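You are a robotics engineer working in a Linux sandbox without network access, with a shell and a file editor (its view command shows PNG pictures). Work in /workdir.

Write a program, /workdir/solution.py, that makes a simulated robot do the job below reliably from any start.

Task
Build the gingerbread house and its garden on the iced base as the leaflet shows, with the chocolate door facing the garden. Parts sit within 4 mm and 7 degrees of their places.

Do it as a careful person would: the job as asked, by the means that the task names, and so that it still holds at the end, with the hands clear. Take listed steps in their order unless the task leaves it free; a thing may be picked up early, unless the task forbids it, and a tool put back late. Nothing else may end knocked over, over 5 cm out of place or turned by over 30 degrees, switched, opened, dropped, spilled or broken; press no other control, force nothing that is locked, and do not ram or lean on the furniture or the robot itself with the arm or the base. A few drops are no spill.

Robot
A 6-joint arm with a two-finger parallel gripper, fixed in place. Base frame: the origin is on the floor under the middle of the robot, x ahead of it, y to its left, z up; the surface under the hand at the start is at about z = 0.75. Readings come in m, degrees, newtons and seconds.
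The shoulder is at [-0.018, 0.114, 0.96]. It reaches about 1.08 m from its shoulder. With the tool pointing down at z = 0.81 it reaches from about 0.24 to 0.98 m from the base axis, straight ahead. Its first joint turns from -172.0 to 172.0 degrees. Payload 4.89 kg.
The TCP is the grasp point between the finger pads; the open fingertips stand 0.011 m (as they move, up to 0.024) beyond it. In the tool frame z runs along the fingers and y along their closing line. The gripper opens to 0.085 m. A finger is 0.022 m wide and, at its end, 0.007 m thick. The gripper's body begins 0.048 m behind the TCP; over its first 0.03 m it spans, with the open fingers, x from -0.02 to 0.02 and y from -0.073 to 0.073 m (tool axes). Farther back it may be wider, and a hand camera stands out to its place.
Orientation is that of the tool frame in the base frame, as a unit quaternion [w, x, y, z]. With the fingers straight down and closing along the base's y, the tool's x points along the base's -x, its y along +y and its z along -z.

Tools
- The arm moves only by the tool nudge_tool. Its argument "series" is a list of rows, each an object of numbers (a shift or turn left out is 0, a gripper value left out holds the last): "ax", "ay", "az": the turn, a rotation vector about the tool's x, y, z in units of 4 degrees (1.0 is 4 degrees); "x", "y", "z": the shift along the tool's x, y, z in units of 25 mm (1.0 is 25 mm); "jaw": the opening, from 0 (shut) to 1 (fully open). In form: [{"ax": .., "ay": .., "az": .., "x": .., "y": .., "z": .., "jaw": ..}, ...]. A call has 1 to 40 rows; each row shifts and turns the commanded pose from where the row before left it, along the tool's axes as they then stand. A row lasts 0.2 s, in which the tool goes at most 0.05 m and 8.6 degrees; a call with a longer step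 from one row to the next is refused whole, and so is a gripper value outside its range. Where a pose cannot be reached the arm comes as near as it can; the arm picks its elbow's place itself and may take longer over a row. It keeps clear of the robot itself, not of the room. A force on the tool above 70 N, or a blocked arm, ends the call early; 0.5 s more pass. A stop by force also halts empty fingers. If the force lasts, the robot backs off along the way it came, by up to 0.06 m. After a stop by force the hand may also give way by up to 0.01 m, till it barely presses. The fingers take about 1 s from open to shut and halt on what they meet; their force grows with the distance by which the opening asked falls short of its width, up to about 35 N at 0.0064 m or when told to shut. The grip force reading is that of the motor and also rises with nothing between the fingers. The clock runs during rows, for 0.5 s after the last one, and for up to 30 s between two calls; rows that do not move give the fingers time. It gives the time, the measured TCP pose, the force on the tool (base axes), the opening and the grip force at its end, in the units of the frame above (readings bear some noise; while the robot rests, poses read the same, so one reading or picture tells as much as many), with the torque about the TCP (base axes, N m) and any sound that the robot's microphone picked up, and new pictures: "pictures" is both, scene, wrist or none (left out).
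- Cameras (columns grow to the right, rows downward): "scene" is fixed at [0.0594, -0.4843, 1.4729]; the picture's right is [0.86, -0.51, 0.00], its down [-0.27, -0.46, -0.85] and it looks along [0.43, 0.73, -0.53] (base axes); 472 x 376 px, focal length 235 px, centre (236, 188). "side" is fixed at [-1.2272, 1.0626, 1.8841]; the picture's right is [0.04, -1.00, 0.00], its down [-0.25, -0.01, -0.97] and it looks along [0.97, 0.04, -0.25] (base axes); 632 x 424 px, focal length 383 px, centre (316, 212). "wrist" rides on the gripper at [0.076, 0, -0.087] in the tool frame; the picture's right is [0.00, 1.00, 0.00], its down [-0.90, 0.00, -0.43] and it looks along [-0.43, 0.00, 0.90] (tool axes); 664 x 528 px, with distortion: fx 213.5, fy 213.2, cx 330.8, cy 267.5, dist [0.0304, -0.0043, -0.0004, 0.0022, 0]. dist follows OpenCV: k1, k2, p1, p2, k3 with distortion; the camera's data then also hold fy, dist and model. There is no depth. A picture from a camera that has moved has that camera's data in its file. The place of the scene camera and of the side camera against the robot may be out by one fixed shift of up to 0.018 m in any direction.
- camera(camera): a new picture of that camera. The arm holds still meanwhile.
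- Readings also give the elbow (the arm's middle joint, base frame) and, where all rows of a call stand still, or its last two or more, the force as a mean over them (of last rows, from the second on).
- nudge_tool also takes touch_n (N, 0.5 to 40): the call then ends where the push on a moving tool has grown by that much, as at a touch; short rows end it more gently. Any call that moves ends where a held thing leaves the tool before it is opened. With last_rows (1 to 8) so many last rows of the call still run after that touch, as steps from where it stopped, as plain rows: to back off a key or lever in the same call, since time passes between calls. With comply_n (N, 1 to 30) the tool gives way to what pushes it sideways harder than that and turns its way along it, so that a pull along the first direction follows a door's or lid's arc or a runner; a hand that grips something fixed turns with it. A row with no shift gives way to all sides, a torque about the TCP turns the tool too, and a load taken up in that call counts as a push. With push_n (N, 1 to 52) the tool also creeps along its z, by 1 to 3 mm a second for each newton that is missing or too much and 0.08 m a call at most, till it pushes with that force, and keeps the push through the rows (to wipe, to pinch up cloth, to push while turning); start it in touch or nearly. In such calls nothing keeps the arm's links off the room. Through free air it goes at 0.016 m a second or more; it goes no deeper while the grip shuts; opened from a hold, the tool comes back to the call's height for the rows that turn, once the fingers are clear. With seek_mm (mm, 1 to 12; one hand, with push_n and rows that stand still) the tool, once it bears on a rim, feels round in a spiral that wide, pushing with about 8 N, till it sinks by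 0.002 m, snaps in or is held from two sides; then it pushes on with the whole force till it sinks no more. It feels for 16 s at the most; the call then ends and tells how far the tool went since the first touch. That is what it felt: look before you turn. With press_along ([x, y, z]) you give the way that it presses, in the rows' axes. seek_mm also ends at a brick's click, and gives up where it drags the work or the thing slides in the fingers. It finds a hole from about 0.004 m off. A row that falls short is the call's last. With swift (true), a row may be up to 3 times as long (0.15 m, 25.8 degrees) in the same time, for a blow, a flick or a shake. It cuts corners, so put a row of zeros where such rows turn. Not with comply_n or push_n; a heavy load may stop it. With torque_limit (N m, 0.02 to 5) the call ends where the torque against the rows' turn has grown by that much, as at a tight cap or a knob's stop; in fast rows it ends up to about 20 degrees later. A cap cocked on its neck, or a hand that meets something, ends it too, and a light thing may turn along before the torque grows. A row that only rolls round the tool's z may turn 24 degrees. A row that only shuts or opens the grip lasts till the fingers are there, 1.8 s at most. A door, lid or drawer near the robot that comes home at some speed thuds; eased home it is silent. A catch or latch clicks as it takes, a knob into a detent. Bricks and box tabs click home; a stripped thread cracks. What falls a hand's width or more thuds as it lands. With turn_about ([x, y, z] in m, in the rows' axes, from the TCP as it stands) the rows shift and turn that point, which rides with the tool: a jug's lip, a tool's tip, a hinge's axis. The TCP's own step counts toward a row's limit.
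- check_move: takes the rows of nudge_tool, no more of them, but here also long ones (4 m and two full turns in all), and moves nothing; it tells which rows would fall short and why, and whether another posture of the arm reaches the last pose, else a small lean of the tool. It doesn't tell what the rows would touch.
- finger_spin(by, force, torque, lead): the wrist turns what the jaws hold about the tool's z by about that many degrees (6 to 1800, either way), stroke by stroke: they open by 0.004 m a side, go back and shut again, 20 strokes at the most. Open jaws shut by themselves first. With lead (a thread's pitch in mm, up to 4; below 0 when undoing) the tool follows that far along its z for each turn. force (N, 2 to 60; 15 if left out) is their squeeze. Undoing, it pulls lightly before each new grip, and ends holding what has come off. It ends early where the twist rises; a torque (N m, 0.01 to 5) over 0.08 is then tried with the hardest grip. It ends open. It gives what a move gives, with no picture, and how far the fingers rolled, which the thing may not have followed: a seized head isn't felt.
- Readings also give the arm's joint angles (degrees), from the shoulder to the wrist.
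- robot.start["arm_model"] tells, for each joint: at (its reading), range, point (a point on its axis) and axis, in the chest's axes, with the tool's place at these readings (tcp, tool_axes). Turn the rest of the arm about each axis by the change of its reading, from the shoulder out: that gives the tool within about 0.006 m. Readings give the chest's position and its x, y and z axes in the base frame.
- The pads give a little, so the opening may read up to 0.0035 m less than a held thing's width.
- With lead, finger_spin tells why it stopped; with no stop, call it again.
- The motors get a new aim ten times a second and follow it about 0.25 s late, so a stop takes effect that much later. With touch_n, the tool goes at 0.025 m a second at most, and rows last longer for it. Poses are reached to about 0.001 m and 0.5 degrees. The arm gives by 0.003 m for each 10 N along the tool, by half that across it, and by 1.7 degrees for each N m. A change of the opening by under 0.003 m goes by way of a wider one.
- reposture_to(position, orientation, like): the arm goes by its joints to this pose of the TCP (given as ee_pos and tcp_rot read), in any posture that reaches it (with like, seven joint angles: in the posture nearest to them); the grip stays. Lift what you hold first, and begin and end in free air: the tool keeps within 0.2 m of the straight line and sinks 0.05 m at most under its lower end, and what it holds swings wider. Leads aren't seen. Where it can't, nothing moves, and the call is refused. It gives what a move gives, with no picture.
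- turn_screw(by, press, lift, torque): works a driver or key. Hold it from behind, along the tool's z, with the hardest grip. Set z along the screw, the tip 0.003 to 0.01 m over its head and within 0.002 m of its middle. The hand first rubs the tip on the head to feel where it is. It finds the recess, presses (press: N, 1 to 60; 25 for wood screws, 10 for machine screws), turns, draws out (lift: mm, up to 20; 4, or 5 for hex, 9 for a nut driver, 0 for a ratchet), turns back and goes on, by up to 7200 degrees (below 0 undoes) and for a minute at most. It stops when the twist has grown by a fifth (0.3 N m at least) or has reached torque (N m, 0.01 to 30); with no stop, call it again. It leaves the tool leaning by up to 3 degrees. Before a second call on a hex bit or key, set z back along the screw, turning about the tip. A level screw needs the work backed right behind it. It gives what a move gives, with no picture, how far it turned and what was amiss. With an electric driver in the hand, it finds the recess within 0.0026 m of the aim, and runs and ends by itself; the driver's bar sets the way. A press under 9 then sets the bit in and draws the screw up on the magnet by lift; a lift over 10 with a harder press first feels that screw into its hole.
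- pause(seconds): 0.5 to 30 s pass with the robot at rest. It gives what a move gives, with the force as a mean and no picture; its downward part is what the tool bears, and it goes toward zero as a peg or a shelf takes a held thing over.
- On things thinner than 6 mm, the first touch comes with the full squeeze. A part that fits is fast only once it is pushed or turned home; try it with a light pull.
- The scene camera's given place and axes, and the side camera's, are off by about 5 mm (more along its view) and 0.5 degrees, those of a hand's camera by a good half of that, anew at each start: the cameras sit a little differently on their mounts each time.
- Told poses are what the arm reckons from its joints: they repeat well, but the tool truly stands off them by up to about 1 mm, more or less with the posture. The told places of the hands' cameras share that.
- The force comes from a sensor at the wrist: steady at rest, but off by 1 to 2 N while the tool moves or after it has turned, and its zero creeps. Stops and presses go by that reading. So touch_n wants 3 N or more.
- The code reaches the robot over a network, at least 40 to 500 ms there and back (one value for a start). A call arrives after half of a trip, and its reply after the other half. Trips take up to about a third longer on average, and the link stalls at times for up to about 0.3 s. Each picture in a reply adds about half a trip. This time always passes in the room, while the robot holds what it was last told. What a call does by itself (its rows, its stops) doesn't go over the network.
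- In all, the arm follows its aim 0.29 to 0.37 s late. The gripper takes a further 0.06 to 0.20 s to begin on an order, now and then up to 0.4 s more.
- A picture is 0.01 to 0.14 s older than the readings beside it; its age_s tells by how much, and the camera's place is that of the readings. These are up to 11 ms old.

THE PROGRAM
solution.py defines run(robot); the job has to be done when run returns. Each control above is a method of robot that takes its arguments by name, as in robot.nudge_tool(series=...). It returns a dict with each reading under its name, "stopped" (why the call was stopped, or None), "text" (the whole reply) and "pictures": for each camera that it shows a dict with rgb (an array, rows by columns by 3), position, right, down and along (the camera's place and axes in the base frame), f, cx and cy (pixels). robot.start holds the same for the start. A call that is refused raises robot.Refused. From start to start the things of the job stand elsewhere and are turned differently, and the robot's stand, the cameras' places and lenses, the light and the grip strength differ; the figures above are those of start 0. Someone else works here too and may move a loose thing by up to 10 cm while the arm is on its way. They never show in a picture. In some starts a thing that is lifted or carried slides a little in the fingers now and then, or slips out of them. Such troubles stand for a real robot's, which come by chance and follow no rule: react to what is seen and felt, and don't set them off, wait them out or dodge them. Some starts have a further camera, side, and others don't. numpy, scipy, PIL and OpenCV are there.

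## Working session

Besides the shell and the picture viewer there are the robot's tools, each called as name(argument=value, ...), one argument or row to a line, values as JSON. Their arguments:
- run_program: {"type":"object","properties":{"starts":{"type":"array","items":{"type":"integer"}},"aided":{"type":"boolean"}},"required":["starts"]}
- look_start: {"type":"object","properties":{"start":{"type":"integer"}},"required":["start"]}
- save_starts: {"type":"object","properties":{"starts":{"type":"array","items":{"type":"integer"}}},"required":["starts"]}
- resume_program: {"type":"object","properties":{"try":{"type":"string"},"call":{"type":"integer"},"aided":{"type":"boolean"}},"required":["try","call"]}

Start 0 reads:
time: 0.0
ee_pos: [0.4536, 0.4313, 1.0555]
tcp_rot: [0.0, 0.0, 1.0, 0.0]
wrist_force: [0.0, 0.0, 0.0]
wrist_torque: [0.0, 0.0, 0.0]
width: 0.0853
gripper_force: 0.1
joint angles: [34.3, 11.4, 0.0, 90.2, 101.6, 90.0, 34.4]
elbow: [0.1261, 0.0531, 1.377]
chest position: [0.0, -0.0, 0.96]
chest axes: [[1.0, 0.0, 0.0], [0.0, 1.0, 0.0], [0.0, 0.0, 1.0]]
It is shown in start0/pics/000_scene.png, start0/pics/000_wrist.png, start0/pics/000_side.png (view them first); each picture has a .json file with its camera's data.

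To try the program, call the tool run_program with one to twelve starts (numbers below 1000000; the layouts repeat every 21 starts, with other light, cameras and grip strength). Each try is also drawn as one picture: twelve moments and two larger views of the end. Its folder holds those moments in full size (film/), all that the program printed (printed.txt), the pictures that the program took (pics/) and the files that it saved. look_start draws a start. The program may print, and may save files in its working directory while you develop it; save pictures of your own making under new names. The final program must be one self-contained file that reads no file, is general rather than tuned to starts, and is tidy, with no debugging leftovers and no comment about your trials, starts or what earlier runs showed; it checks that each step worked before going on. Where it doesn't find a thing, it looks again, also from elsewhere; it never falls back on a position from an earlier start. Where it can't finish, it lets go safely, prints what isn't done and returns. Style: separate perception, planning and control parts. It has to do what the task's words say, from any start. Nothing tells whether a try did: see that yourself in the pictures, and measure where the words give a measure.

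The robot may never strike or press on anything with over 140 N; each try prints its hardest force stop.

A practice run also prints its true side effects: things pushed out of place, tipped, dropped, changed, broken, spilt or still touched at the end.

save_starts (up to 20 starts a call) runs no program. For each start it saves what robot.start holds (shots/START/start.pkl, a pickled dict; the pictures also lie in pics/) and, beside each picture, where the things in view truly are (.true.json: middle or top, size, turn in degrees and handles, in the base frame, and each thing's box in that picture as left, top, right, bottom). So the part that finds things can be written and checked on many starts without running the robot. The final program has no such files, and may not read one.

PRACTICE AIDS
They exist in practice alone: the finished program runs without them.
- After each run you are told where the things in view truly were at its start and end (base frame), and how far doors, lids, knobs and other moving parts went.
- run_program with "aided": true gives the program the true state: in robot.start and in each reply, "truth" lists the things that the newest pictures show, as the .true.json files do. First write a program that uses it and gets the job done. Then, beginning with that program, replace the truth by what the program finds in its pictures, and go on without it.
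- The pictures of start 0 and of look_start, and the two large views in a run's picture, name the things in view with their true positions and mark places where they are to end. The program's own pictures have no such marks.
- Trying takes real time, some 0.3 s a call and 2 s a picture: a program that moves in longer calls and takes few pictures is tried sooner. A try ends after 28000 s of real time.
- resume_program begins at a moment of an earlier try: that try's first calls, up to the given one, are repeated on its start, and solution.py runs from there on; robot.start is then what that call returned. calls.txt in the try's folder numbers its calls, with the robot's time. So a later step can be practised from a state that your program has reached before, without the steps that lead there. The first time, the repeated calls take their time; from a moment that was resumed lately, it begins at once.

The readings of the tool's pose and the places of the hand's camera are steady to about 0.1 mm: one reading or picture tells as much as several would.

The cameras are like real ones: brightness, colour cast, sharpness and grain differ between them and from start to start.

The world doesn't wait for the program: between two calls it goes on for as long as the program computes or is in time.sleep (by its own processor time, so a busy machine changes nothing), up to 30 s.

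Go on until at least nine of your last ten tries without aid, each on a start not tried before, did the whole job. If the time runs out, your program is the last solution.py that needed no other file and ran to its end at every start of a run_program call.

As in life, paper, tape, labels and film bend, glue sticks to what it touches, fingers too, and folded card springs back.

```bash
cd /workdir; ls -laR . | head -50; cat start0/pics/*.json; nproc; free -g; python3 -c "import cv2, scipy, numpy; print(cv2.__version__, scipy.__version__, numpy.__version__)"
```

```text
.:
total 16
drwxr-xr-x  4 agent agent 4096 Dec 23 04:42 .
drwxr-xr-x 22 root  root  4096 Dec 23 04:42 ..
drwxr-xr-x  2 agent agent 4096 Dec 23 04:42 pics
drwxr-xr-x  3 agent agent 4096 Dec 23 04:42 start0

./pics:
total 8
drwxr-xr-x 2 agent agent 4096 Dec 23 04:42 .
drwxr-xr-x 4 agent agent 4096 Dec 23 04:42 ..

./start0:
total 12
drwxr-xr-x 3 agent agent 4096 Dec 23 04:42 .
drwxr-xr-x 4 agent agent 4096 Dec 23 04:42 ..
drwxr-xr-x 2 agent agent 4096 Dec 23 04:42 pics

./start0/pics:
total 1140
drwxr-xr-x 2 agent agent   4096 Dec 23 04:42 .
drwxr-xr-x 3 agent agent   4096 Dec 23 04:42 ..
-rw-r--r-- 1 agent agent    197 Jan  1  1970 000_scene.json
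-rw-r--r-- 1 agent agent 266523 Jan  1  1970 000_scene.png
-rw-r--r-- 1 agent agent    197 Jan  1  1970 000_side.json
-rw-r--r-- 1 agent agent 402905 Jan  1  1970 000_side.png
-rw-r--r-- 1 agent agent    276 Jan  1  1970 000_wrist.json
-rw-r--r-- 1 agent agent 469905 Jan  1  1970 000_wrist.png
{"position": [0.0594, -0.4843, 1.4729], "right": [0.8589, -0.5121, 0.0], "down": [-0.2718, -0.4559, -0.8475], "along": [0.434, 0.728, -0.5308], "f": 235.3, "cx": 236.0, "cy": 188.0, "age_s": 0.095}{"position": [-1.2272, 1.0626, 1.8841], "right": [0.0411, -0.9992, 0.0], "down": [-0.247, -0.0102, -0.969], "along": [0.9681, 0.0398, -0.2472], "f": 383.0, "cx": 316.0, "cy": 212.0, "age_s": 0.045}{"position": [0.3768, 0.4299, 1.1426], "right": [0.0011, 1.0, -0.0011], "down": [0.9028, -0.0005, 0.4301], "along": [0.4301, -0.0013, -0.9028], "f": 213.5, "cx": 330.8, "cy": 267.5, "fy": 213.2, "dist": [0.0304, -0.0043, -0.0004, 0.0022, 0], "model": "radial", "age_s": 0.043}2
               total        used        free      shared  buff/cache   available
Mem:               3           0           3           0           0           3
Swap:              0           0           0
4.12.0 1.16.1 2.3.5
```

View /workdir/start0/pics/000_scene.png

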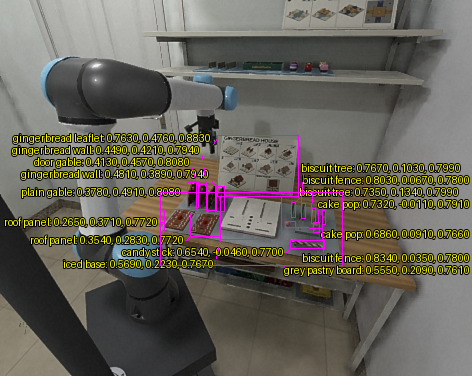

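View /workdir/start0/pics/000_wrist.png

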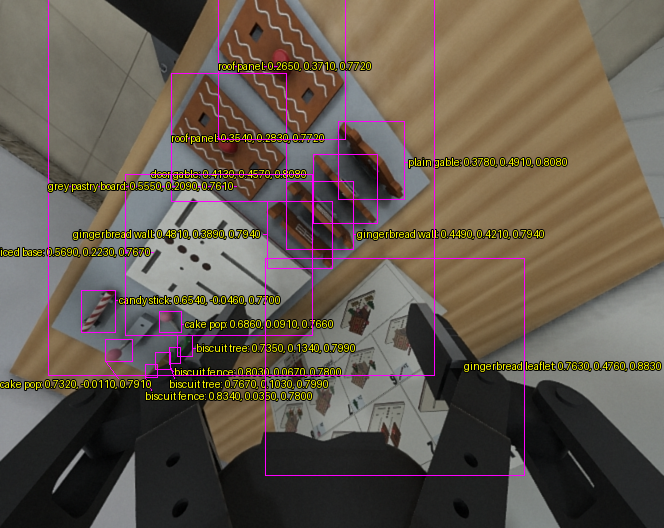

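View /workdir/start0/pics/000_side.png

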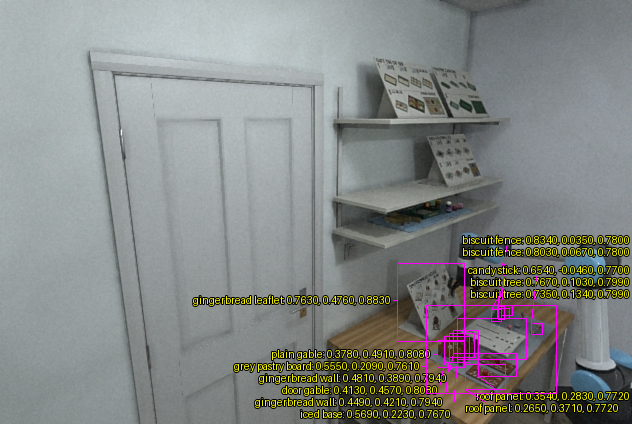

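save_starts(
  starts=[0,1,2,3,4,5,6,7,8,9,10,11,12,13,14,15,16,17,18,19],
)

```text
shots/0: start.pkl, pics/000_scene.true.json, pics/000_wrist.true.json, pics/000_side.true.json
shots/1: start.pkl, pics/000_scene.true.json, pics/000_wrist.true.json, pics/000_side.true.json
shots/2: start.pkl, pics/000_scene.true.json, pics/000_wrist.true.json, pics/000_side.true.json
shots/3: start.pkl, pics/000_scene.true.json, pics/000_wrist.true.json, pics/000_side.true.json
shots/4: start.pkl, pics/000_scene.true.json, pics/000_wrist.true.json, pics/000_side.true.json
shots/5: start.pkl, pics/000_scene.true.json, pics/000_wrist.true.json, pics/000_side.true.json
shots/6: start.pkl, pics/000_scene.true.json, pics/000_wrist.true.json
shots/7: start.pkl, pics/000_scene.true.json, pics/000_wrist.true.json, pics/000_side.true.json
shots/8: start.pkl, pics/000_scene.true.json, pics/000_wrist.true.json, pics/000_side.true.json
shots/9: start.pkl, pics/000_scene.true.json, pics/000_wrist.true.json
shots/10: start.pkl, pics/000_scene.true.json, pics/000_wrist.true.json, pics/000_side.true.json
shots/11: start.pkl, pics/000_scene.true.json, pics/000_wrist.true.json, pics/000_side.true.json
shots/12: start.pkl, pics/000_scene.true.json, pics/000_wrist.true.json, pics/000_side.true.json
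shots/13: start.pkl, pics/000_scene.true.json, pics/000_wrist.true.json, pics/000_side.true.json
shots/14: start.pkl, pics/000_scene.true.json, pics/000_wrist.true.json, pics/000_side.true.json
shots/15: start.pkl, pics/000_scene.true.json, pics/000_wrist.true.json
shots/16: start.pkl, pics/000_scene.true.json, pics/000_wrist.true.json, pics/000_side.true.json
shots/17: start.pkl, pics/000_scene.true.json, pics/000_wrist.true.json, pics/000_side.true.json
shots/18: start.pkl, pics/000_scene.true.json, pics/000_wrist.true.json
shots/19: start.pkl, pics/000_scene.true.json, pics/000_wrist.true.json, pics/000_side.true.json
```

```bash
cd /workdir; ls -R shots | head -40; cat shots/0/pics/*scene*.true.json
```

```text
shots:
0
1
10
11
12
13
14
15
16
17
18
19
2
3
4
5
6
7
8
9

shots/0:
pics
start.pkl

shots/0/pics:
000_scene.json
000_scene.png
000_scene.true.json
000_side.json
000_side.png
000_side.true.json
000_wrist.json
000_wrist.png
000_wrist.true.json

shots/1:
pics
start.pkl
{"time_s": 0.0, "things": [{"name": "gingerbread wall", "centre": [0.481, 0.389, 0.794], "size": [0.125, 0.008, 0.073], "yaw": -135.0, "tilt": 0, "foot_top_z": [0.758, 0.831], "box": [215, 186, 224, 211]}, {"name": "door gable", "centre": [0.413, 0.457, 0.808], "size": [0.125, 0.011, 0.101], "yaw": -135.0, "tilt": 0, "foot_top_z": [0.758, 0.859], "box": [196, 184, 207, 209]}, {"name": "roof panel", "centre": [0.354, 0.283, 0.772], "size": [0.092, 0.136, 0.028], "yaw": 135.0, "tilt": 0, "foot_top_z": [0.758, 0.786], "box": [190, 213, 220, 236]}, {"name": "biscuit tree", "centre": [0.735, 0.134, 0.799], "size": [0.052, 0.008, 0.082], "yaw": -135.0, "tilt": 0, "foot_top_z": [0.758, 0.84], "box": [291, 202, 295, 217]}, {"name": "biscuit fence", "centre": [0.803, 0.067, 0.78], "size": [0.06, 0.008, 0.045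], "yaw": -135.0, "tilt": 0, "foot_top_z": [0.758, 0.803], "box": [311, 208, 315, 223]}, {"name": "cake pop", "centre": [0.686, 0.091, 0.766], "size": [0.024, 0.024, 0.062], "yaw": -84.0, "tilt": 79, "foot_top_z": [0.749, 0.784], "box": [285, 221, 295, 227]}, {"name": "gingerbread wall", "centre": [0.449, 0.421, 0.794], "size": [0.125, 0.008, 0.073], "yaw": -135.0, "tilt": 0, "foot_top_z": [0.758, 0.831], "box": [206, 185, 216, 210]}, {"name": "plain gable", "centre": [0.378, 0.491, 0.808], "size": [0.125, 0.008, 0.101], "yaw": -135.0, "tilt": 0, "foot_top_z": [0.758, 0.859], "box": [187, 182, 198, 207]}, {"name": "roof panel", "centre": [0.265, 0.371, 0.772], "size": [0.092, 0.136, 0.028], "yaw": 135.0, "tilt": 0, "foot_top_z": [0.758, 0.786], "box": [164, 209, 195, 231]}, {"name": "biscuit tree", "centre": [0.767, 0.103, 0.799], "size": [0.052, 0.008, 0.082], "yaw": -135.0, "tilt": 0, "foot_top_z": [0.758, 0.84], "box": [301, 203, 305, 218]}, {"name": "biscuit fence", "centre": [0.834, 0.035, 0.78], "size": [0.06, 0.008, 0.045], "yaw": -135.0, "tilt": 0, "foot_top_z": [0.758, 0.803], "box": [322, 210, 325, 224]}, {"name": "cake pop", "centre": [0.732, -0.011, 0.791], "size": [0.024, 0.024, 0.062], "yaw": 135.0, "tilt": 0, "foot_top_z": [0.76, 0.822], "box": [313, 222, 319, 232]}, {"name": "candy stick", "centre": [0.654, -0.046, 0.77], "size": [0.012, 0.012, 0.13], "yaw": 45.0, "tilt": 90, "foot_top_z": [0.764, 0.776], "box": [290, 240, 324, 248]}, {"name": "iced base", "centre": [0.569, 0.223, 0.767], "size": [0.24, 0.25, 0.018], "yaw": -45.0, "tilt": 0, "foot_top_z": [0.758, 0.776], "box": [220, 196, 281, 239]}, {"name": "gingerbread leaflet", "centre": [0.763, 0.476, 0.883], "size": [0.42, 0.193, 0.265], "yaw": -41.0, "tilt": 0, "foot_top_z": [0.75, 1.015], "box": [217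, 135, 298, 196]}, {"name": "grey pastry board", "centre": [0.555, 0.209, 0.761], "size": [0.76, 0.34, 0.022], "yaw": -45.0, "tilt": 0, "foot_top_z": [0.75, 0.772], "box": [160, 192, 342, 265]}]}
```

```bash
cd /workdir; python3 -c "
import pickle,json
s=pickle.load(open('shots/0/start.pkl','rb'))
for k,v in s.items():
    if k=='pictures':
        for c,p in v.items(): print(c,{a:(b.shape if a=='rgb' else b) for a,b in p.items()})
    else: print(k,v)
for i in range(20):
    s=pickle.load(open(f'shots/{i}/start.pkl','rb'))
    t=json.load(open(f'shots/{i}/pics/000_scene.true.json'))['things']
    print(i,s['ee_pos'],s['tcp_rot'],s['pictures']['scene']['position'],s['pictures']['scene']['f'],s['pictures']['wrist']['f'],s['pictures']['wrist']['rgb'].shape,s['pictures']['scene']['rgb'].shape)
    for o in t:
        if o['name'] in('iced base','grey pastry board','gingerbread leaflet'): print('    ',o['name'],o['centre'],o['size'],o['yaw'],o['foot_top_z'])
"
python3 -c "
from PIL import Image
ims=[Image.open(f'/workdir/shots/{i}/pics/000_wrist.png') for i in range(6)]
W=Image.new('RGB',(664*3,528*2))
for i,m in enumerate(ims): W.paste(m,((i%3)*664,(i//3)*528))
W.save('/tmp/a.png')
ims=[Image.open(f'/workdir/shots/{i}/pics/000_scene.png') for i in range(12)]
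W=Image.new('RGB',(472*4,376*3))
for i,m in enumerate(ims): W.paste(m,((i%4)*472,(i//4)*376))
W.save('/tmp/b.png')
"
```

```text
stopped None
text time: 0.0
ee_pos: [0.4536, 0.4313, 1.0555]
tcp_rot: [0.0, 0.0, 1.0, 0.0]
wrist_force: [0.0, 0.0, 0.0]
wrist_torque: [0.0, 0.0, 0.0]
width: 0.0853
gripper_force: 0.1
joint angles: [34.3, 11.4, 0.0, 90.2, 101.6, 90.0, 34.4]
elbow: [0.1261, 0.0531, 1.377]
chest position: [0.0, -0.0, 0.96]
chest axes: [[1.0, 0.0, 0.0], [0.0, 1.0, 0.0], [0.0, 0.0, 1.0]]
time 0.0
ee_pos [0.4536, 0.4313, 1.0555]
tcp_rot [0.0, 0.0, 1.0, 0.0]
wrist_force [0.0, 0.0, 0.0]
wrist_torque [0.0, 0.0, 0.0]
width 0.0853
gripper_force 0.1
joint angles [34.3, 11.4, 0.0, 90.2, 101.6, 90.0, 34.4]
elbow [0.1261, 0.0531, 1.377]
chest position [0.0, -0.0, 0.96]
chest axes [[1.0, 0.0, 0.0], [0.0, 1.0, 0.0], [0.0, 0.0, 1.0]]
scene {'position': array([ 0.0594, -0.4843,  1.4729]), 'right': array([ 0.8589, -0.5121,  0.    ]), 'down': array([-0.2718, -0.4559, -0.8475]), 'along': array([ 0.434 ,  0.728 , -0.5308]), 'f': 235.3, 'cx': 236.0, 'cy': 188.0, 'age_s': 0.095, 'rgb': (376, 472, 3)}
wrist {'position': array([0.3768, 0.4299, 1.1426]), 'right': array([ 0.0011,  1.    , -0.0011]), 'down': array([ 9.028e-01, -5.000e-04,  4.301e-01]), 'along': array([ 0.4301, -0.0013, -0.9028]), 'f': 213.5, 'cx': 330.8, 'cy': 267.5, 'fy': 213.2, 'dist': array([ 0.0304, -0.0043, -0.0004,  0.0022,  0.    ]), 'model': 'radial', 'age_s': 0.043, 'rgb': (528, 664, 3)}
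side {'position': array([-1.2272,  1.0626,  1.8841]), 'right': array([ 0.0411, -0.9992,  0.    ]), 'down': array([-0.247 , -0.0102, -0.969 ]), 'along': array([ 0.9681,  0.0398, -0.2472]), 'f': 383.0, 'cx': 316.0, 'cy': 212.0, 'age_s': 0.045, 'rgb': (424, 632, 3)}
arm_model {'at': [34.34, 11.44, 0.0, 90.19, 101.63, 90.0, 34.35], 'range': [[-170.0, 170.0], [-95.0, 112.0], [0.0, 0.0], [2.0, 164.0], [-66.0, 273.0], [-170.0, 170.0], [-175.0, 175.0]], 'point': [[0.06, 0.0, 0.0], [-0.0179, 0.1139, 0.0], [-0.0179, 0.1139, 0.0], [0.1257, 0.0533, 0.4166], [0.4427, 0.27, 0.3375], [0.371, 0.3748, 0.3375], [0.4536, 0.4312, 0.2375]], 'axis': [[0.0, 0.0, 1.0], [-0.5642, 0.8257, 0.0], [0.0, 0.0, 0.0], [-0.5642, 0.8257, 0.0], [0.5642, -0.8257, 0.0], [-0.8257, -0.5642, 0.0], [0.0, 0.0, -1.0]], 'slides': [False, False, False, False, False, False, False], 'tcp': [0.4536, 0.4312, 0.0955], 'tool_axes': [[-1.0, 0.0002, 0.0], [0.0002, 1.0, 0.0], [0.0, 0.0, -1.0]]}
0 [0.4536, 0.4313, 1.0555] [0.0, 0.0, 1.0, 0.0] [ 0.0594 -0.4843  1.4729] 235.3 213.5 (528, 664, 3) (376, 472, 3)
     iced base [0.569, 0.223, 0.767] [0.24, 0.25, 0.018] -45.0 [0.758, 0.776]
     gingerbread leaflet [0.763, 0.476, 0.883] [0.42, 0.193, 0.265] -41.0 [0.75, 1.015]
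     grey pastry board [0.555, 0.209, 0.761] [0.76, 0.34, 0.022] -45.0 [0.75, 0.772]
1 [0.5434, 0.137, 1.0097] [0.001, 0.0, 1.0, 0.0] [0.4044 0.495  1.4639] 223.4 213.5 (528, 664, 3) (376, 472, 3)
     grey pastry board [0.626, 0.35, 0.761] [0.76, 0.34, 0.022] -45.0 [0.75, 0.772]
     iced base [0.64, 0.364, 0.767] [0.24, 0.25, 0.018] -45.0 [0.758, 0.776]
2 [0.2881, 0.348, 1.1068] [0.0, 0.0, 1.0, 0.0] [0.4034 0.4924 1.4645] 194.3 213.5 (528, 664, 3) (376, 472, 3)
     iced base [0.534, 0.258, 0.767] [0.24, 0.25, 0.018] -45.0 [0.758, 0.776]
     grey pastry board [0.52, 0.244, 0.761] [0.76, 0.34, 0.022] -45.0 [0.75, 0.772]
3 [0.5631, -0.0877, 1.0242] [0.0, 0.0, 1.0, 0.0] [0.2296 0.639  1.3085] 180.8 213.5 (528, 664, 3) (376, 472, 3)
4 [0.62, 0.0851, 1.0535] [-0.001, 0.0, 1.0, 0.0] [ 0.5029 -0.4027  2.2607] 219.0 213.5 (528, 664, 3) (376, 472, 3)
     grey pastry board [0.555, 0.35, 0.761] [0.76, 0.34, 0.022] -45.0 [0.75, 0.772]
     iced base [0.569, 0.364, 0.767] [0.24, 0.25, 0.018] -45.0 [0.758, 0.776]
5 [0.4663, -0.0521, 1.0242] [0.001, -0.001, 1.0, 0.0] [-1.2927  1.2095  1.8449] 290.6 213.5 (528, 664, 3) (376, 472, 3)
6 [0.643, -0.0581, 1.0857] [0.0, 0.0, 1.0, 0.0] [-1.2746  0.9383  1.7793] 294.8 213.5 (528, 664, 3) (376, 472, 3)
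7 [0.6168, -0.0372, 1.0943] [-0.001, -0.001, 1.0, -0.001] [0.2268 0.4873 1.3084] 169.4 213.5 (528, 664, 3) (376, 472, 3)
     iced base [0.499, 0.223, 0.767] [0.24, 0.25, 0.018] -45.0 [0.758, 0.776]
     grey pastry board [0.484, 0.209, 0.761] [0.76, 0.34, 0.022] -45.0 [0.75, 0.772]
8 [0.3463, 0.5209, 1.0181] [0.0, 0.0, 1.0, 0.0] [ 0.4749 -0.5785  2.2096] 221.5 213.5 (528, 664, 3) (376, 472, 3)
     iced base [0.569, 0.223, 0.767] [0.24, 0.25, 0.018] -45.0 [0.758, 0.776]
9 [0.6018, 0.0586, 1.0266] [0.0, 0.0, 1.0, 0.0] [-1.3197  0.8384  1.877 ] 298.0 213.5 (528, 664, 3) (376, 472, 3)
     iced base [0.499, 0.293, 0.767] [0.24, 0.25, 0.018] -45.0 [0.758, 0.776]
     grey pastry board [0.484, 0.279, 0.761] [0.76, 0.34, 0.022] -45.0 [0.75, 0.772]
10 [0.5215, -0.1246, 0.9989] [0.0, 0.001, 1.0, 0.0] [-1.0767  1.1063  2.2324] 294.9 213.5 (528, 664, 3) (376, 472, 3)
     grey pastry board [0.555, 0.209, 0.761] [0.76, 0.34, 0.022] -45.0 [0.75, 0.772]
     iced base [0.569, 0.223, 0.767] [0.24, 0.25, 0.018] -45.0 [0.758, 0.776]
11 [0.2259, 0.5096, 1.0958] [0.0, 0.0, 1.0, -0.001] [ 0.2283 -0.5454  2.2835] 229.0 213.5 (528, 664, 3) (376, 472, 3)
12 [0.5122, 0.2274, 1.012] [0.0, 0.0, 1.0, 0.0] [-1.4012  0.7951  2.1884] 383.9 213.5 (528, 664, 3) (376, 472, 3)
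     iced base [0.675, 0.258, 0.767] [0.24, 0.25, 0.018] -45.0 [0.758, 0.776]
     grey pastry board [0.661, 0.244, 0.761] [0.76, 0.34, 0.022] -45.0 [0.75, 0.772]
13 [0.5017, 0.3118, 1.0067] [0.0, 0.0, 1.0, 0.0] [ 0.0949 -0.7318  1.6936] 268.1 213.5 (528, 664, 3) (376, 472, 3)
     iced base [0.534, 0.258, 0.767] [0.24, 0.25, 0.018] -45.0 [0.758, 0.776]
     grey pastry board [0.52, 0.244, 0.761] [0.76, 0.34, 0.022] -45.0 [0.75, 0.772]
     gingerbread leaflet [0.692, 0.508, 0.883] [0.42, 0.193, 0.265] -52.0 [0.75, 1.015]
14 [0.209, 0.4005, 1.0633] [0.0, 0.0, 1.0, 0.0] [ 0.3992 -0.4831  1.311 ] 203.2 213.5 (528, 664, 3) (376, 472, 3)
     iced base [0.534, 0.329, 0.767] [0.24, 0.25, 0.018] -45.0 [0.758, 0.776]
     grey pastry board [0.52, 0.315, 0.761] [0.76, 0.34, 0.022] -45.0 [0.75, 0.772]
15 [0.6067, -0.1271, 1.0275] [-0.001, 0.0, 1.0, 0.0] [0.2218 0.6369 1.4674] 217.2 213.5 (528, 664, 3) (376, 472, 3)
16 [0.1934, 0.4523, 1.0177] [0.0, 0.0, 1.0, 0.0] [0.2258 0.6379 1.3075] 234.5 213.5 (528, 664, 3) (376, 472, 3)
17 [0.5516, 0.0983, 1.0076] [0.0, 0.0, 1.0, 0.0] [-0.966   0.9839  2.2577] 293.0 213.5 (528, 664, 3) (376, 472, 3)
     grey pastry board [0.661, 0.244, 0.761] [0.76, 0.34, 0.022] -45.0 [0.75, 0.772]
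     iced base [0.675, 0.258, 0.767] [0.24, 0.25, 0.018] -45.0 [0.758, 0.776]
18 [0.5237, -0.1503, 1.0973] [0.0, 0.0, 1.0, 0.0] [0.0553 0.6359 1.4689] 226.1 213.5 (528, 664, 3) (376, 472, 3)
19 [0.5593, 0.0324, 1.0223] [0.0, 0.0, 1.0, 0.0] [0.2243 0.4899 1.4659] 205.8 213.5 (528, 664, 3) (376, 472, 3)
     grey pastry board [0.52, 0.244, 0.761] [0.76, 0.34, 0.022] -45.0 [0.75, 0.772]
     iced base [0.534, 0.258, 0.767] [0.24, 0.25, 0.018] -45.0 [0.758, 0.776]
```

View /tmp/a.png

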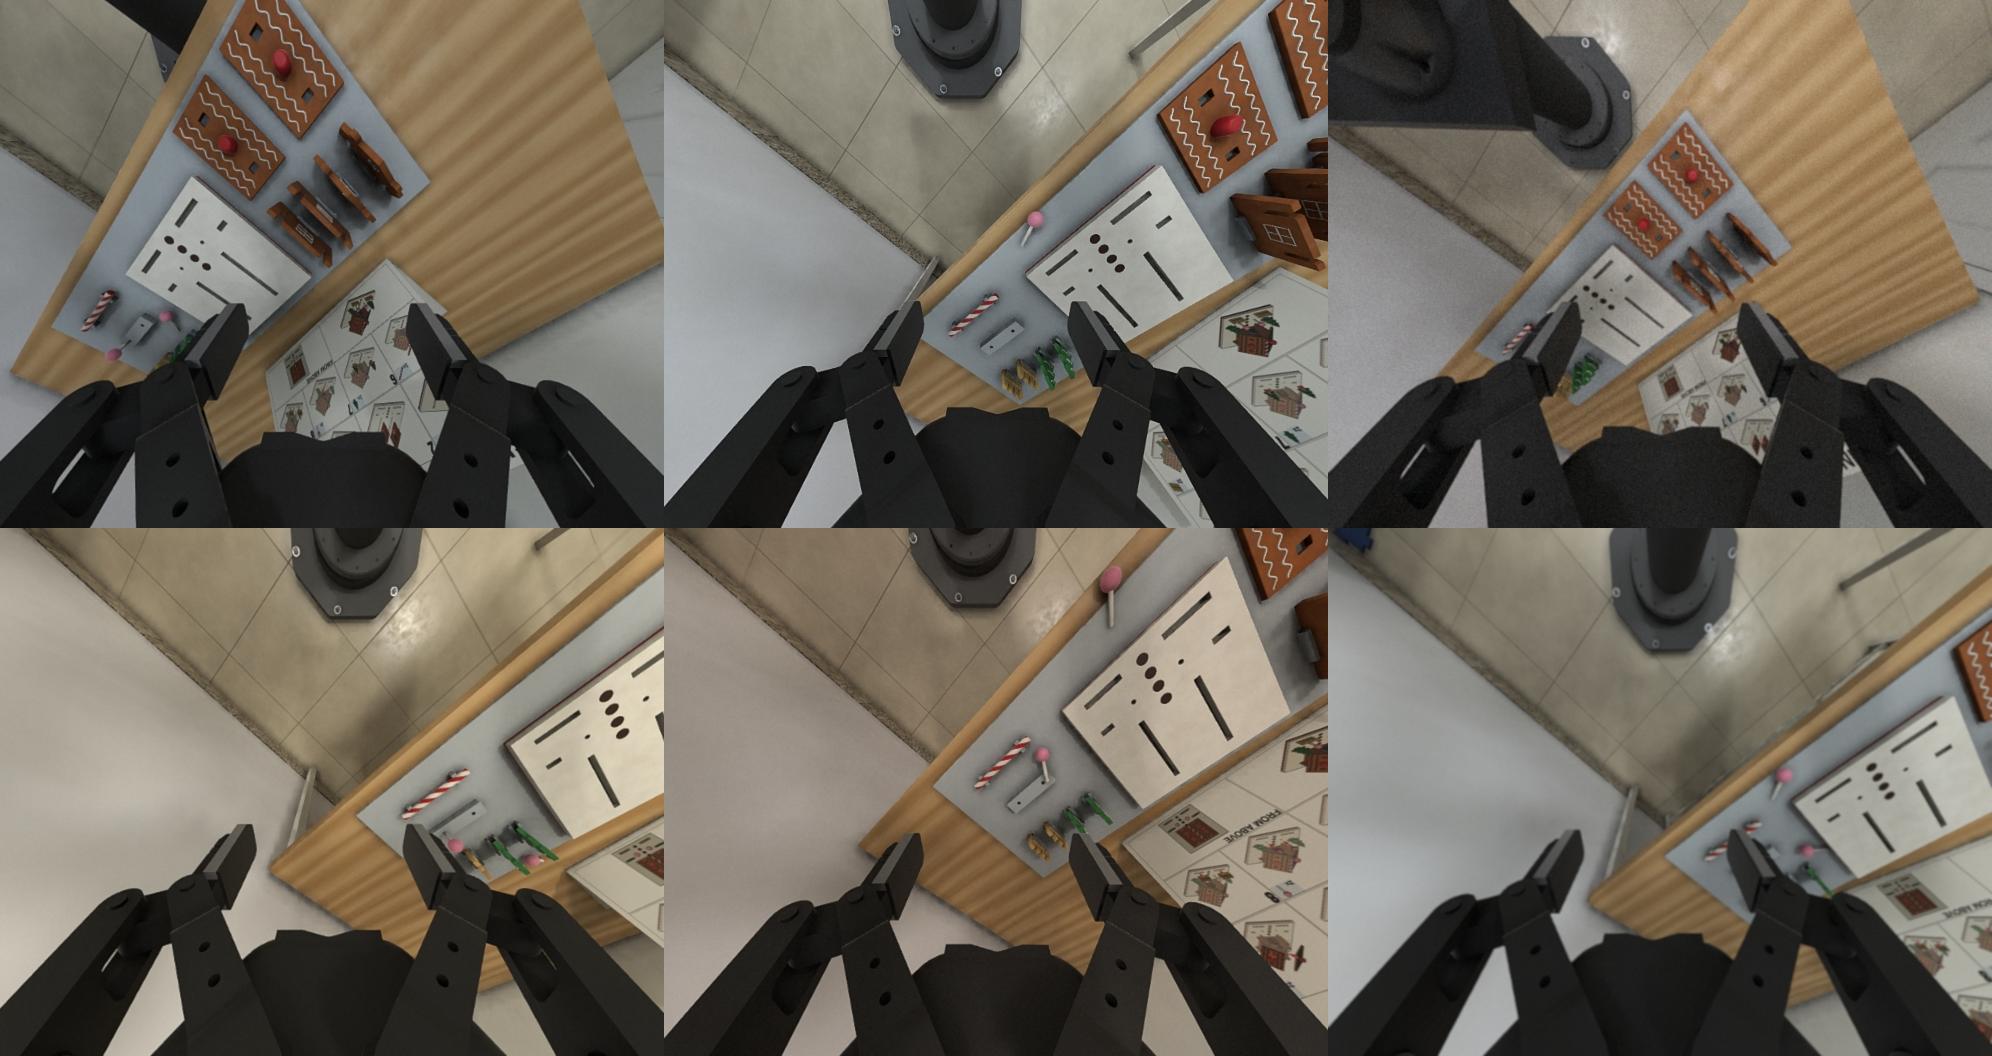

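View /tmp/b.png

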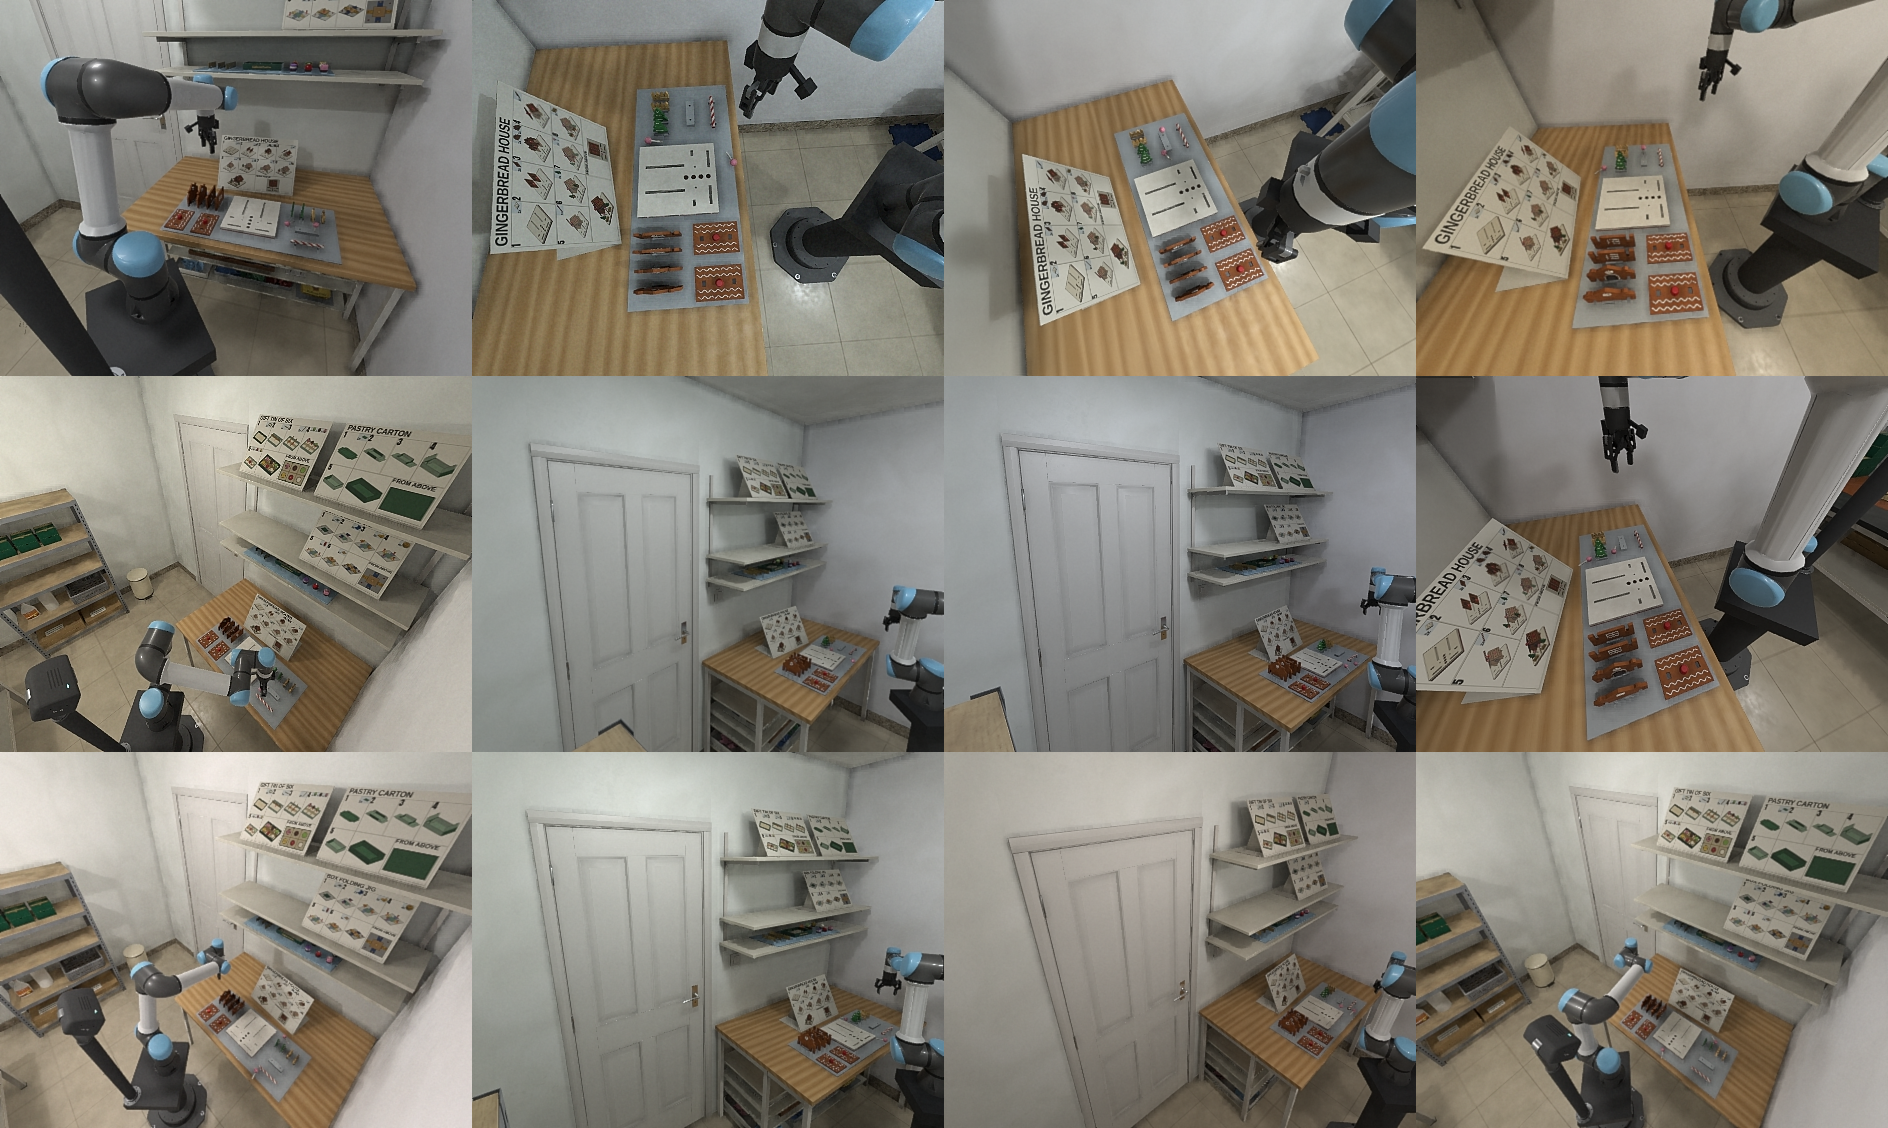

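```bash
cd /workdir; cat > /tmp/t.py <<'E'
import pickle,json,glob,numpy as np
for i in range(20):
    th={}
    for f in glob.glob(f'shots/{i}/pics/*.true.json'):
        for o in json.load(open(f))['things']:
            th[(o['name'],tuple(o['centre']))]=o
    b=[o for o in th.values() if o['name']=='iced base']
    if not b: print(i,'nobase',[o['name'] for o in th.values()]); continue
    b=b[0]; c=np.array(b['centre']); a=np.radians(b['yaw']); R=np.array([[np.cos(a),np.sin(a),0],[-np.sin(a),np.cos(a),0],[0,0,1]])
    print(i,c,b['yaw'])
    for o in sorted(th.values(),key=lambda o:(o['name'],o['centre'])):
        if i>2 and o['name'] not in ('cake pop','gingerbread leaflet'): continue
        p=R@(np.array(o['centre'])-[c[0],c[1],0])
        print('    ',o['name'],np.round(p,4),o['size'],o['yaw']-b['yaw'],o['tilt'],o['foot_top_z'],{k:v for k,v in o.items() if k not in('name','centre','size','yaw','tilt','foot_top_z','box')})
E
python3 /tmp/t.py
```

```text
0 [0.569 0.223 0.767] -45.0
     biscuit fence [0.2758 0.0552 0.78  ] [0.06, 0.008, 0.045] -90.0 0 [0.758, 0.803] {}
     biscuit fence [0.3203 0.0544 0.78  ] [0.06, 0.008, 0.045] -90.0 0 [0.758, 0.803] {}
     biscuit tree [0.1803 0.0544 0.799 ] [0.052, 0.008, 0.082] -90.0 0 [0.758, 0.84] {}
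     biscuit tree [0.2249 0.0552 0.799 ] [0.052, 0.008, 0.082] -90.0 0 [0.758, 0.84] {}
     cake pop [ 0.1761 -0.0106  0.766 ] [0.024, 0.024, 0.062] -39.0 79 [0.749, 0.784] {}
     cake pop [ 0.2807 -0.0502  0.791 ] [0.024, 0.024, 0.062] 180.0 0 [0.76, 0.822] {}
     candy stick [ 0.2503 -0.1301  0.77  ] [0.012, 0.012, 0.13] 90.0 90 [0.764, 0.776] {}
     door gable [-0.2758  0.0552  0.808 ] [0.125, 0.011, 0.101] -90.0 0 [0.758, 0.859] {}
     gingerbread leaflet [-0.0417  0.3161  0.883 ] [0.42, 0.193, 0.265] 4.0 0 [0.75, 1.015] {}
     gingerbread wall [-0.2249  0.0552  0.794 ] [0.125, 0.008, 0.073] -90.0 0 [0.758, 0.831] {}
     gingerbread wall [-0.1796  0.0552  0.794 ] [0.125, 0.008, 0.073] -90.0 0 [0.758, 0.831] {}
     grey pastry board [ 0.     -0.0198  0.761 ] [0.76, 0.34, 0.022] 0.0 0 [0.75, 0.772] {}
     iced base [0.    0.    0.767] [0.24, 0.25, 0.018] 0.0 0 [0.758, 0.776] {}
     plain gable [-0.3246  0.0544  0.808 ] [0.125, 0.008, 0.101] -90.0 0 [0.758, 0.859] {}
     roof panel [-0.3196 -0.1103  0.772 ] [0.092, 0.136, 0.028] 180.0 0 [0.758, 0.786] {}
     roof panel [-0.1945 -0.1096  0.772 ] [0.092, 0.136, 0.028] 180.0 0 [0.758, 0.786] {}
1 [0.64  0.364 0.767] -45.0
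     biscuit fence [0.2744 0.0552 0.78  ] [0.06, 0.008, 0.045] -90.0 0 [0.758, 0.803] {}
     biscuit fence [0.3196 0.0552 0.78  ] [0.06, 0.008, 0.045] -90.0 0 [0.758, 0.803] {}
     biscuit tree [0.1796 0.0552 0.799 ] [0.052, 0.008, 0.082] -90.0 0 [0.758, 0.84] {}
     biscuit tree [0.2249 0.0552 0.799 ] [0.052, 0.008, 0.082] -90.0 0 [0.758, 0.84] {}
     cake pop [ 0.0629 -0.1789  0.766 ] [0.024, 0.024, 0.062] -68.0 79 [0.747, 0.785] {}
     cake pop [0.1464 0.0799 0.766 ] [0.024, 0.024, 0.062] 179.0 79 [0.747, 0.785] {}
     candy stick [ 0.2503 -0.1301  0.77  ] [0.012, 0.012, 0.13] 90.0 90 [0.764, 0.776] {}
     door gable [-0.2772  0.0552  0.808 ] [0.125, 0.011, 0.101] -90.0 0 [0.758, 0.859] {}
     gingerbread wall [-0.2249  0.0552  0.794 ] [0.125, 0.008, 0.073] -90.0 0 [0.758, 0.831] {}
     gingerbread wall [-0.1796  0.0552  0.794 ] [0.125, 0.008, 0.073] -90.0 0 [0.758, 0.831] {}
     grey pastry board [-0.     -0.0198  0.761 ] [0.76, 0.34, 0.022] 0.0 0 [0.75, 0.772] {}
     iced base [0.    0.    0.767] [0.24, 0.25, 0.018] 0.0 0 [0.758, 0.776] {}
     plain gable [-0.3253  0.0552  0.808 ] [0.125, 0.008, 0.101] -90.0 0 [0.758, 0.859] {}
     roof panel [-0.3203 -0.1096  0.772 ] [0.092, 0.136, 0.028] 180.0 0 [0.758, 0.786] {}
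     roof panel [-0.1952 -0.1103  0.772 ] [0.092, 0.136, 0.028] 180.0 0 [0.758, 0.786] {}
2 [0.534 0.258 0.767] -45.0
     biscuit fence [0.2744 0.0552 0.78  ] [0.06, 0.008, 0.045] -90.0 0 [0.758, 0.803] {}
     biscuit fence [0.3196 0.0552 0.78  ] [0.06, 0.008, 0.045] -90.0 0 [0.758, 0.803] {}
     biscuit tree [0.1796 0.0552 0.799 ] [0.052, 0.008, 0.082] -90.0 0 [0.758, 0.84] {}
     biscuit tree [0.2249 0.0552 0.799 ] [0.052, 0.008, 0.082] -90.0 0 [0.758, 0.84] {}
     cake pop [ 0.1775 -0.0332  0.766 ] [0.024, 0.024, 0.062] 117.0 79 [0.747, 0.785] {}
     cake pop [ 0.2793 -0.0502  0.791 ] [0.024, 0.024, 0.062] 180.0 0 [0.76, 0.822] {}
     candy stick [ 0.2503 -0.1301  0.77  ] [0.012, 0.012, 0.13] 90.0 90 [0.764, 0.776] {}
     door gable [-0.2765  0.0544  0.808 ] [0.125, 0.011, 0.101] -90.0 0 [0.758, 0.859] {}
     gingerbread wall [-0.2249  0.0552  0.794 ] [0.125, 0.008, 0.073] -90.0 0 [0.758, 0.831] {}
     gingerbread wall [-0.1803  0.0544  0.794 ] [0.125, 0.008, 0.073] -90.0 0 [0.758, 0.831] {}
     grey pastry board [-0.     -0.0198  0.761 ] [0.76, 0.34, 0.022] 0.0 0 [0.75, 0.772] {}
     iced base [0.    0.    0.767] [0.24, 0.25, 0.018] 0.0 0 [0.758, 0.776] {}
     plain gable [-0.3253  0.0552  0.808 ] [0.125, 0.008, 0.101] -90.0 0 [0.758, 0.859] {}
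     roof panel [-0.3203 -0.1096  0.772 ] [0.092, 0.136, 0.028] 180.0 0 [0.758, 0.786] {}
     roof panel [-0.1952 -0.1103  0.772 ] [0.092, 0.136, 0.028] 180.0 0 [0.758, 0.786] {}
3 nobase ['gingerbread wall', 'door gable', 'roof panel', 'biscuit tree', 'biscuit fence', 'cake pop', 'gingerbread wall', 'plain gable', 'roof panel', 'biscuit tree', 'biscuit fence', 'cake pop', 'candy stick']
4 [0.569 0.364 0.767] -45.0
     cake pop [-0.0113 -0.1881  0.761 ] [0.024, 0.024, 0.062] -36.0 89 [0.747, 0.776] {}
     cake pop [ 0.1966 -0.075   0.773 ] [0.024, 0.024, 0.062] -29.0 100 [0.756, 0.79] {}
5 nobase ['gingerbread wall', 'door gable', 'roof panel', 'biscuit tree', 'biscuit fence', 'cake pop', 'gingerbread wall', 'plain gable', 'roof panel', 'biscuit tree', 'biscuit fence', 'cake pop', 'candy stick']
6 nobase ['gingerbread wall', 'door gable', 'roof panel', 'biscuit tree', 'biscuit fence', 'cake pop', 'gingerbread wall', 'plain gable', 'roof panel', 'biscuit tree', 'biscuit fence', 'cake pop', 'candy stick']
7 [0.499 0.223 0.767] -45.0
     cake pop [ 0.2143 -0.0078  0.766 ] [0.024, 0.024, 0.062] -108.0 79 [0.749, 0.784] {}
     cake pop [0.1761 0.1266 0.766 ] [0.024, 0.024, 0.062] 19.0 79 [0.748, 0.784] {}
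8 [0.569 0.223 0.767] -45.0
     cake pop [ 0.1923 -0.1796  0.764 ] [0.024, 0.024, 0.062] 193.0 74 [0.744, 0.785] {}
9 [0.499 0.293 0.767] -45.0
     cake pop [ 0.1259 -0.1584  0.766 ] [0.024, 0.024, 0.062] 21.0 79 [0.749, 0.784] {}
     cake pop [0.1626 0.1202 0.766 ] [0.024, 0.024, 0.062] -12.0 79 [0.749, 0.784] {}
10 [0.569 0.223 0.767] -45.0
     cake pop [ 0.1803 -0.1619  0.766 ] [0.024, 0.024, 0.062] 86.0 79 [0.747, 0.785] {}
     cake pop [ 0.1973 -0.0785  0.766 ] [0.024, 0.024, 0.062] -84.0 79 [0.747, 0.785] {}
11 nobase ['gingerbread wall', 'door gable', 'roof panel', 'biscuit tree', 'biscuit fence', 'gingerbread wall', 'plain gable', 'roof panel', 'biscuit tree', 'biscuit fence', 'cake pop', 'candy stick']
12 [0.675 0.258 0.767] -45.0
     cake pop [ 0.0785 -0.1916  0.762 ] [0.024, 0.024, 0.062] -53.0 89 [0.746, 0.777] {}
     cake pop [ 0.1669 -0.0976  0.766 ] [0.024, 0.024, 0.062] -85.0 79 [0.749, 0.784] {}
13 [0.534 0.258 0.767] -45.0
     cake pop [ 0.2107 -0.0919  0.766 ] [0.024, 0.024, 0.062] -87.0 79 [0.747, 0.785] {}
     cake pop [ 0.1817 -0.0488  0.772 ] [0.024, 0.024, 0.062] -68.0 98 [0.756, 0.789] {}
     gingerbread leaflet [-0.0651  0.2885  0.883 ] [0.42, 0.193, 0.265] -7.0 0 [0.75, 1.015] {}
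14 [0.534 0.329 0.767] -45.0
     cake pop [-0.0389 -0.169   0.766 ] [0.024, 0.024, 0.062] -103.0 79 [0.747, 0.785] {}
     cake pop [ 0.1556 -0.1457  0.766 ] [0.024, 0.024, 0.062] -105.0 79 [0.747, 0.785] {}
15 nobase ['gingerbread wall', 'door gable', 'roof panel', 'biscuit tree', 'biscuit fence', 'cake pop', 'gingerbread wall', 'plain gable', 'roof panel', 'biscuit tree', 'biscuit fence', 'cake pop', 'candy stick']
16 nobase ['gingerbread wall', 'door gable', 'roof panel', 'biscuit tree', 'biscuit fence', 'cake pop', 'gingerbread wall', 'plain gable', 'roof panel', 'biscuit tree', 'biscuit fence', 'cake pop', 'candy stick']
17 [0.675 0.258 0.767] -45.0
     cake pop [ 0.1633 -0.0629  0.766 ] [0.024, 0.024, 0.062] 157.0 79 [0.747, 0.785] {}
     cake pop [ 0.28   -0.0495  0.791 ] [0.024, 0.024, 0.062] 180.0 0 [0.76, 0.822] {}
18 nobase ['gingerbread wall', 'door gable', 'roof panel', 'biscuit tree', 'biscuit fence', 'cake pop', 'gingerbread wall', 'plain gable', 'roof panel', 'biscuit tree', 'biscuit fence', 'cake pop', 'candy stick']
19 [0.534 0.258 0.767] -45.0
     cake pop [ 0.1718 -0.1676  0.766 ] [0.024, 0.024, 0.062] -129.0 79 [0.747, 0.785] {}
     cake pop [ 0.1626 -0.0778  0.766 ] [0.024, 0.024, 0.062] -78.0 79 [0.747, 0.785] {}
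```

look_start(
  start=20,
)

```text
time: 0.0
ee_pos: [0.56, -0.0109, 1.052]
tcp_rot: [0.0, 0.0, 1.0, 0.001]
wrist_force: [0.0, 0.0, 0.0]
wrist_torque: [0.0, 0.0, 0.0]
width: 0.0853
gripper_force: 0.1
joint angles: [-16.8, 0.1, 0.0, 103.3, 103.3, 90.0, -16.8]
elbow: [0.063, 0.0061, 1.3849]
chest position: [-0.0, -0.0002, 0.96]
chest axes: [[1.0, 0.0, 0.0], [0.0, 1.0, 0.0], [0.0, 0.0, 1.0]]
pictures: runs/002_start20/pics/000_scene.png, runs/002_start20/pics/000_wrist.png, runs/002_start20/pics/000_side.png
```

```bash
mkdir -p /workdir/dev; cd /workdir; cat > dev/ctl0.py <<'E'
import numpy as np, pickle
from scipy.spatial.transform import Rotation as Rot
def quat_R(q): return Rot.from_quat([q[1],q[2],q[3],q[0]]).as_matrix()
def Rz(d): return Rot.from_euler('z',d,degrees=True).as_matrix()
def Rx(d): return Rot.from_euler('x',d,degrees=True).as_matrix()
def Ry(d): return Rot.from_euler('y',d,degrees=True).as_matrix()
DOWN=np.diag([-1.,1,-1])
class Arm:
    def __init__(s,robot):
        s.r=robot; s.take(robot.start); s.n=0
    def take(s,o):
        s.o=o; s.p=np.array(o['ee_pos']); s.R=quat_R(o['tcp_rot']); return o
    def rows(s,p,R,step=0.04,turn=8,jaw=None):
        rv=Rot.from_matrix(s.R.T@R).as_rotvec(degrees=True); d=np.array(p)-s.p
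        n=max(1,int(np.ceil(np.linalg.norm(d)/step)),int(np.ceil(np.linalg.norm(rv)/turn)))
        out=[];Rc=s.R.copy()
        for i in range(n):
            t=Rc.T@(d/n)/0.025; a=rv/n/4
            row=dict(x=t[0],y=t[1],z=t[2],ax=a[0],ay=a[1],az=a[2])
            if jaw is not None: row['jaw']=jaw
            out.append({k:float(v) for k,v in row.items()}); Rc=Rc@Rot.from_rotvec(rv/n,degrees=True).as_matrix()
        return out
    def go(s,p,R,step=0.04,turn=8,jaw=None,**k):
        rows=s.rows(p,R,step,turn,jaw)
        for i in range(0,len(rows),40):
            s.take(s.r.nudge_tool(series=rows[i:i+40],**k))
        print('go err mm',np.round((s.p-p)*1000,1),'deg',np.round(Rot.from_matrix(s.R.T@R).as_rotvec(degrees=True),2),s.o['stopped'],s.o['joint angles'],'t',s.o['time'])
        return s.o
    def snap(s,name):
        o=s.r.camera(camera='wrist'); pic=o['pictures']['wrist']
        pickle.dump(dict(pic=pic,p=s.p,R=s.R,truth=o.get('truth')),open(name+'.pkl','wb'))
        return pic
E
cat dev/ctl0.py > solution.py; cat >> solution.py <<'E'
def run(robot):
    a=Arm(robot)
    B=Rz(-45); c=np.array([0.569,0.223,0])
    def view(name,cam,yaw,pitch):
        # camera place in board frame, heading yaw (board), pitch: angle of the view from straight down
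        R=B@Rz(yaw)@Ry(-(pitch-25.5))@DOWN
        p=c+B@np.array(cam)-R@np.array([0.076,0,-0.087])
        a.go(p,R); a.go(p,R); a.snap(name)
    view('top',(0,-0.1,1.12),90,10)
    print(a.o['text'])
    view('leaf',(-0.04,0.03,1.04),92,55)
    view('leaf1',(-0.14,0.12,1.04),92,55)
    view('leaf2',(0.06,0.12,1.04),92,55)
    view('base',(0,-0.03,0.95),90,10)
    view('left',(-0.25,-0.03,1.02),90,10)
    view('right',(0.25,-0.03,1.02),90,10)
E
```

```text
(no output)
```

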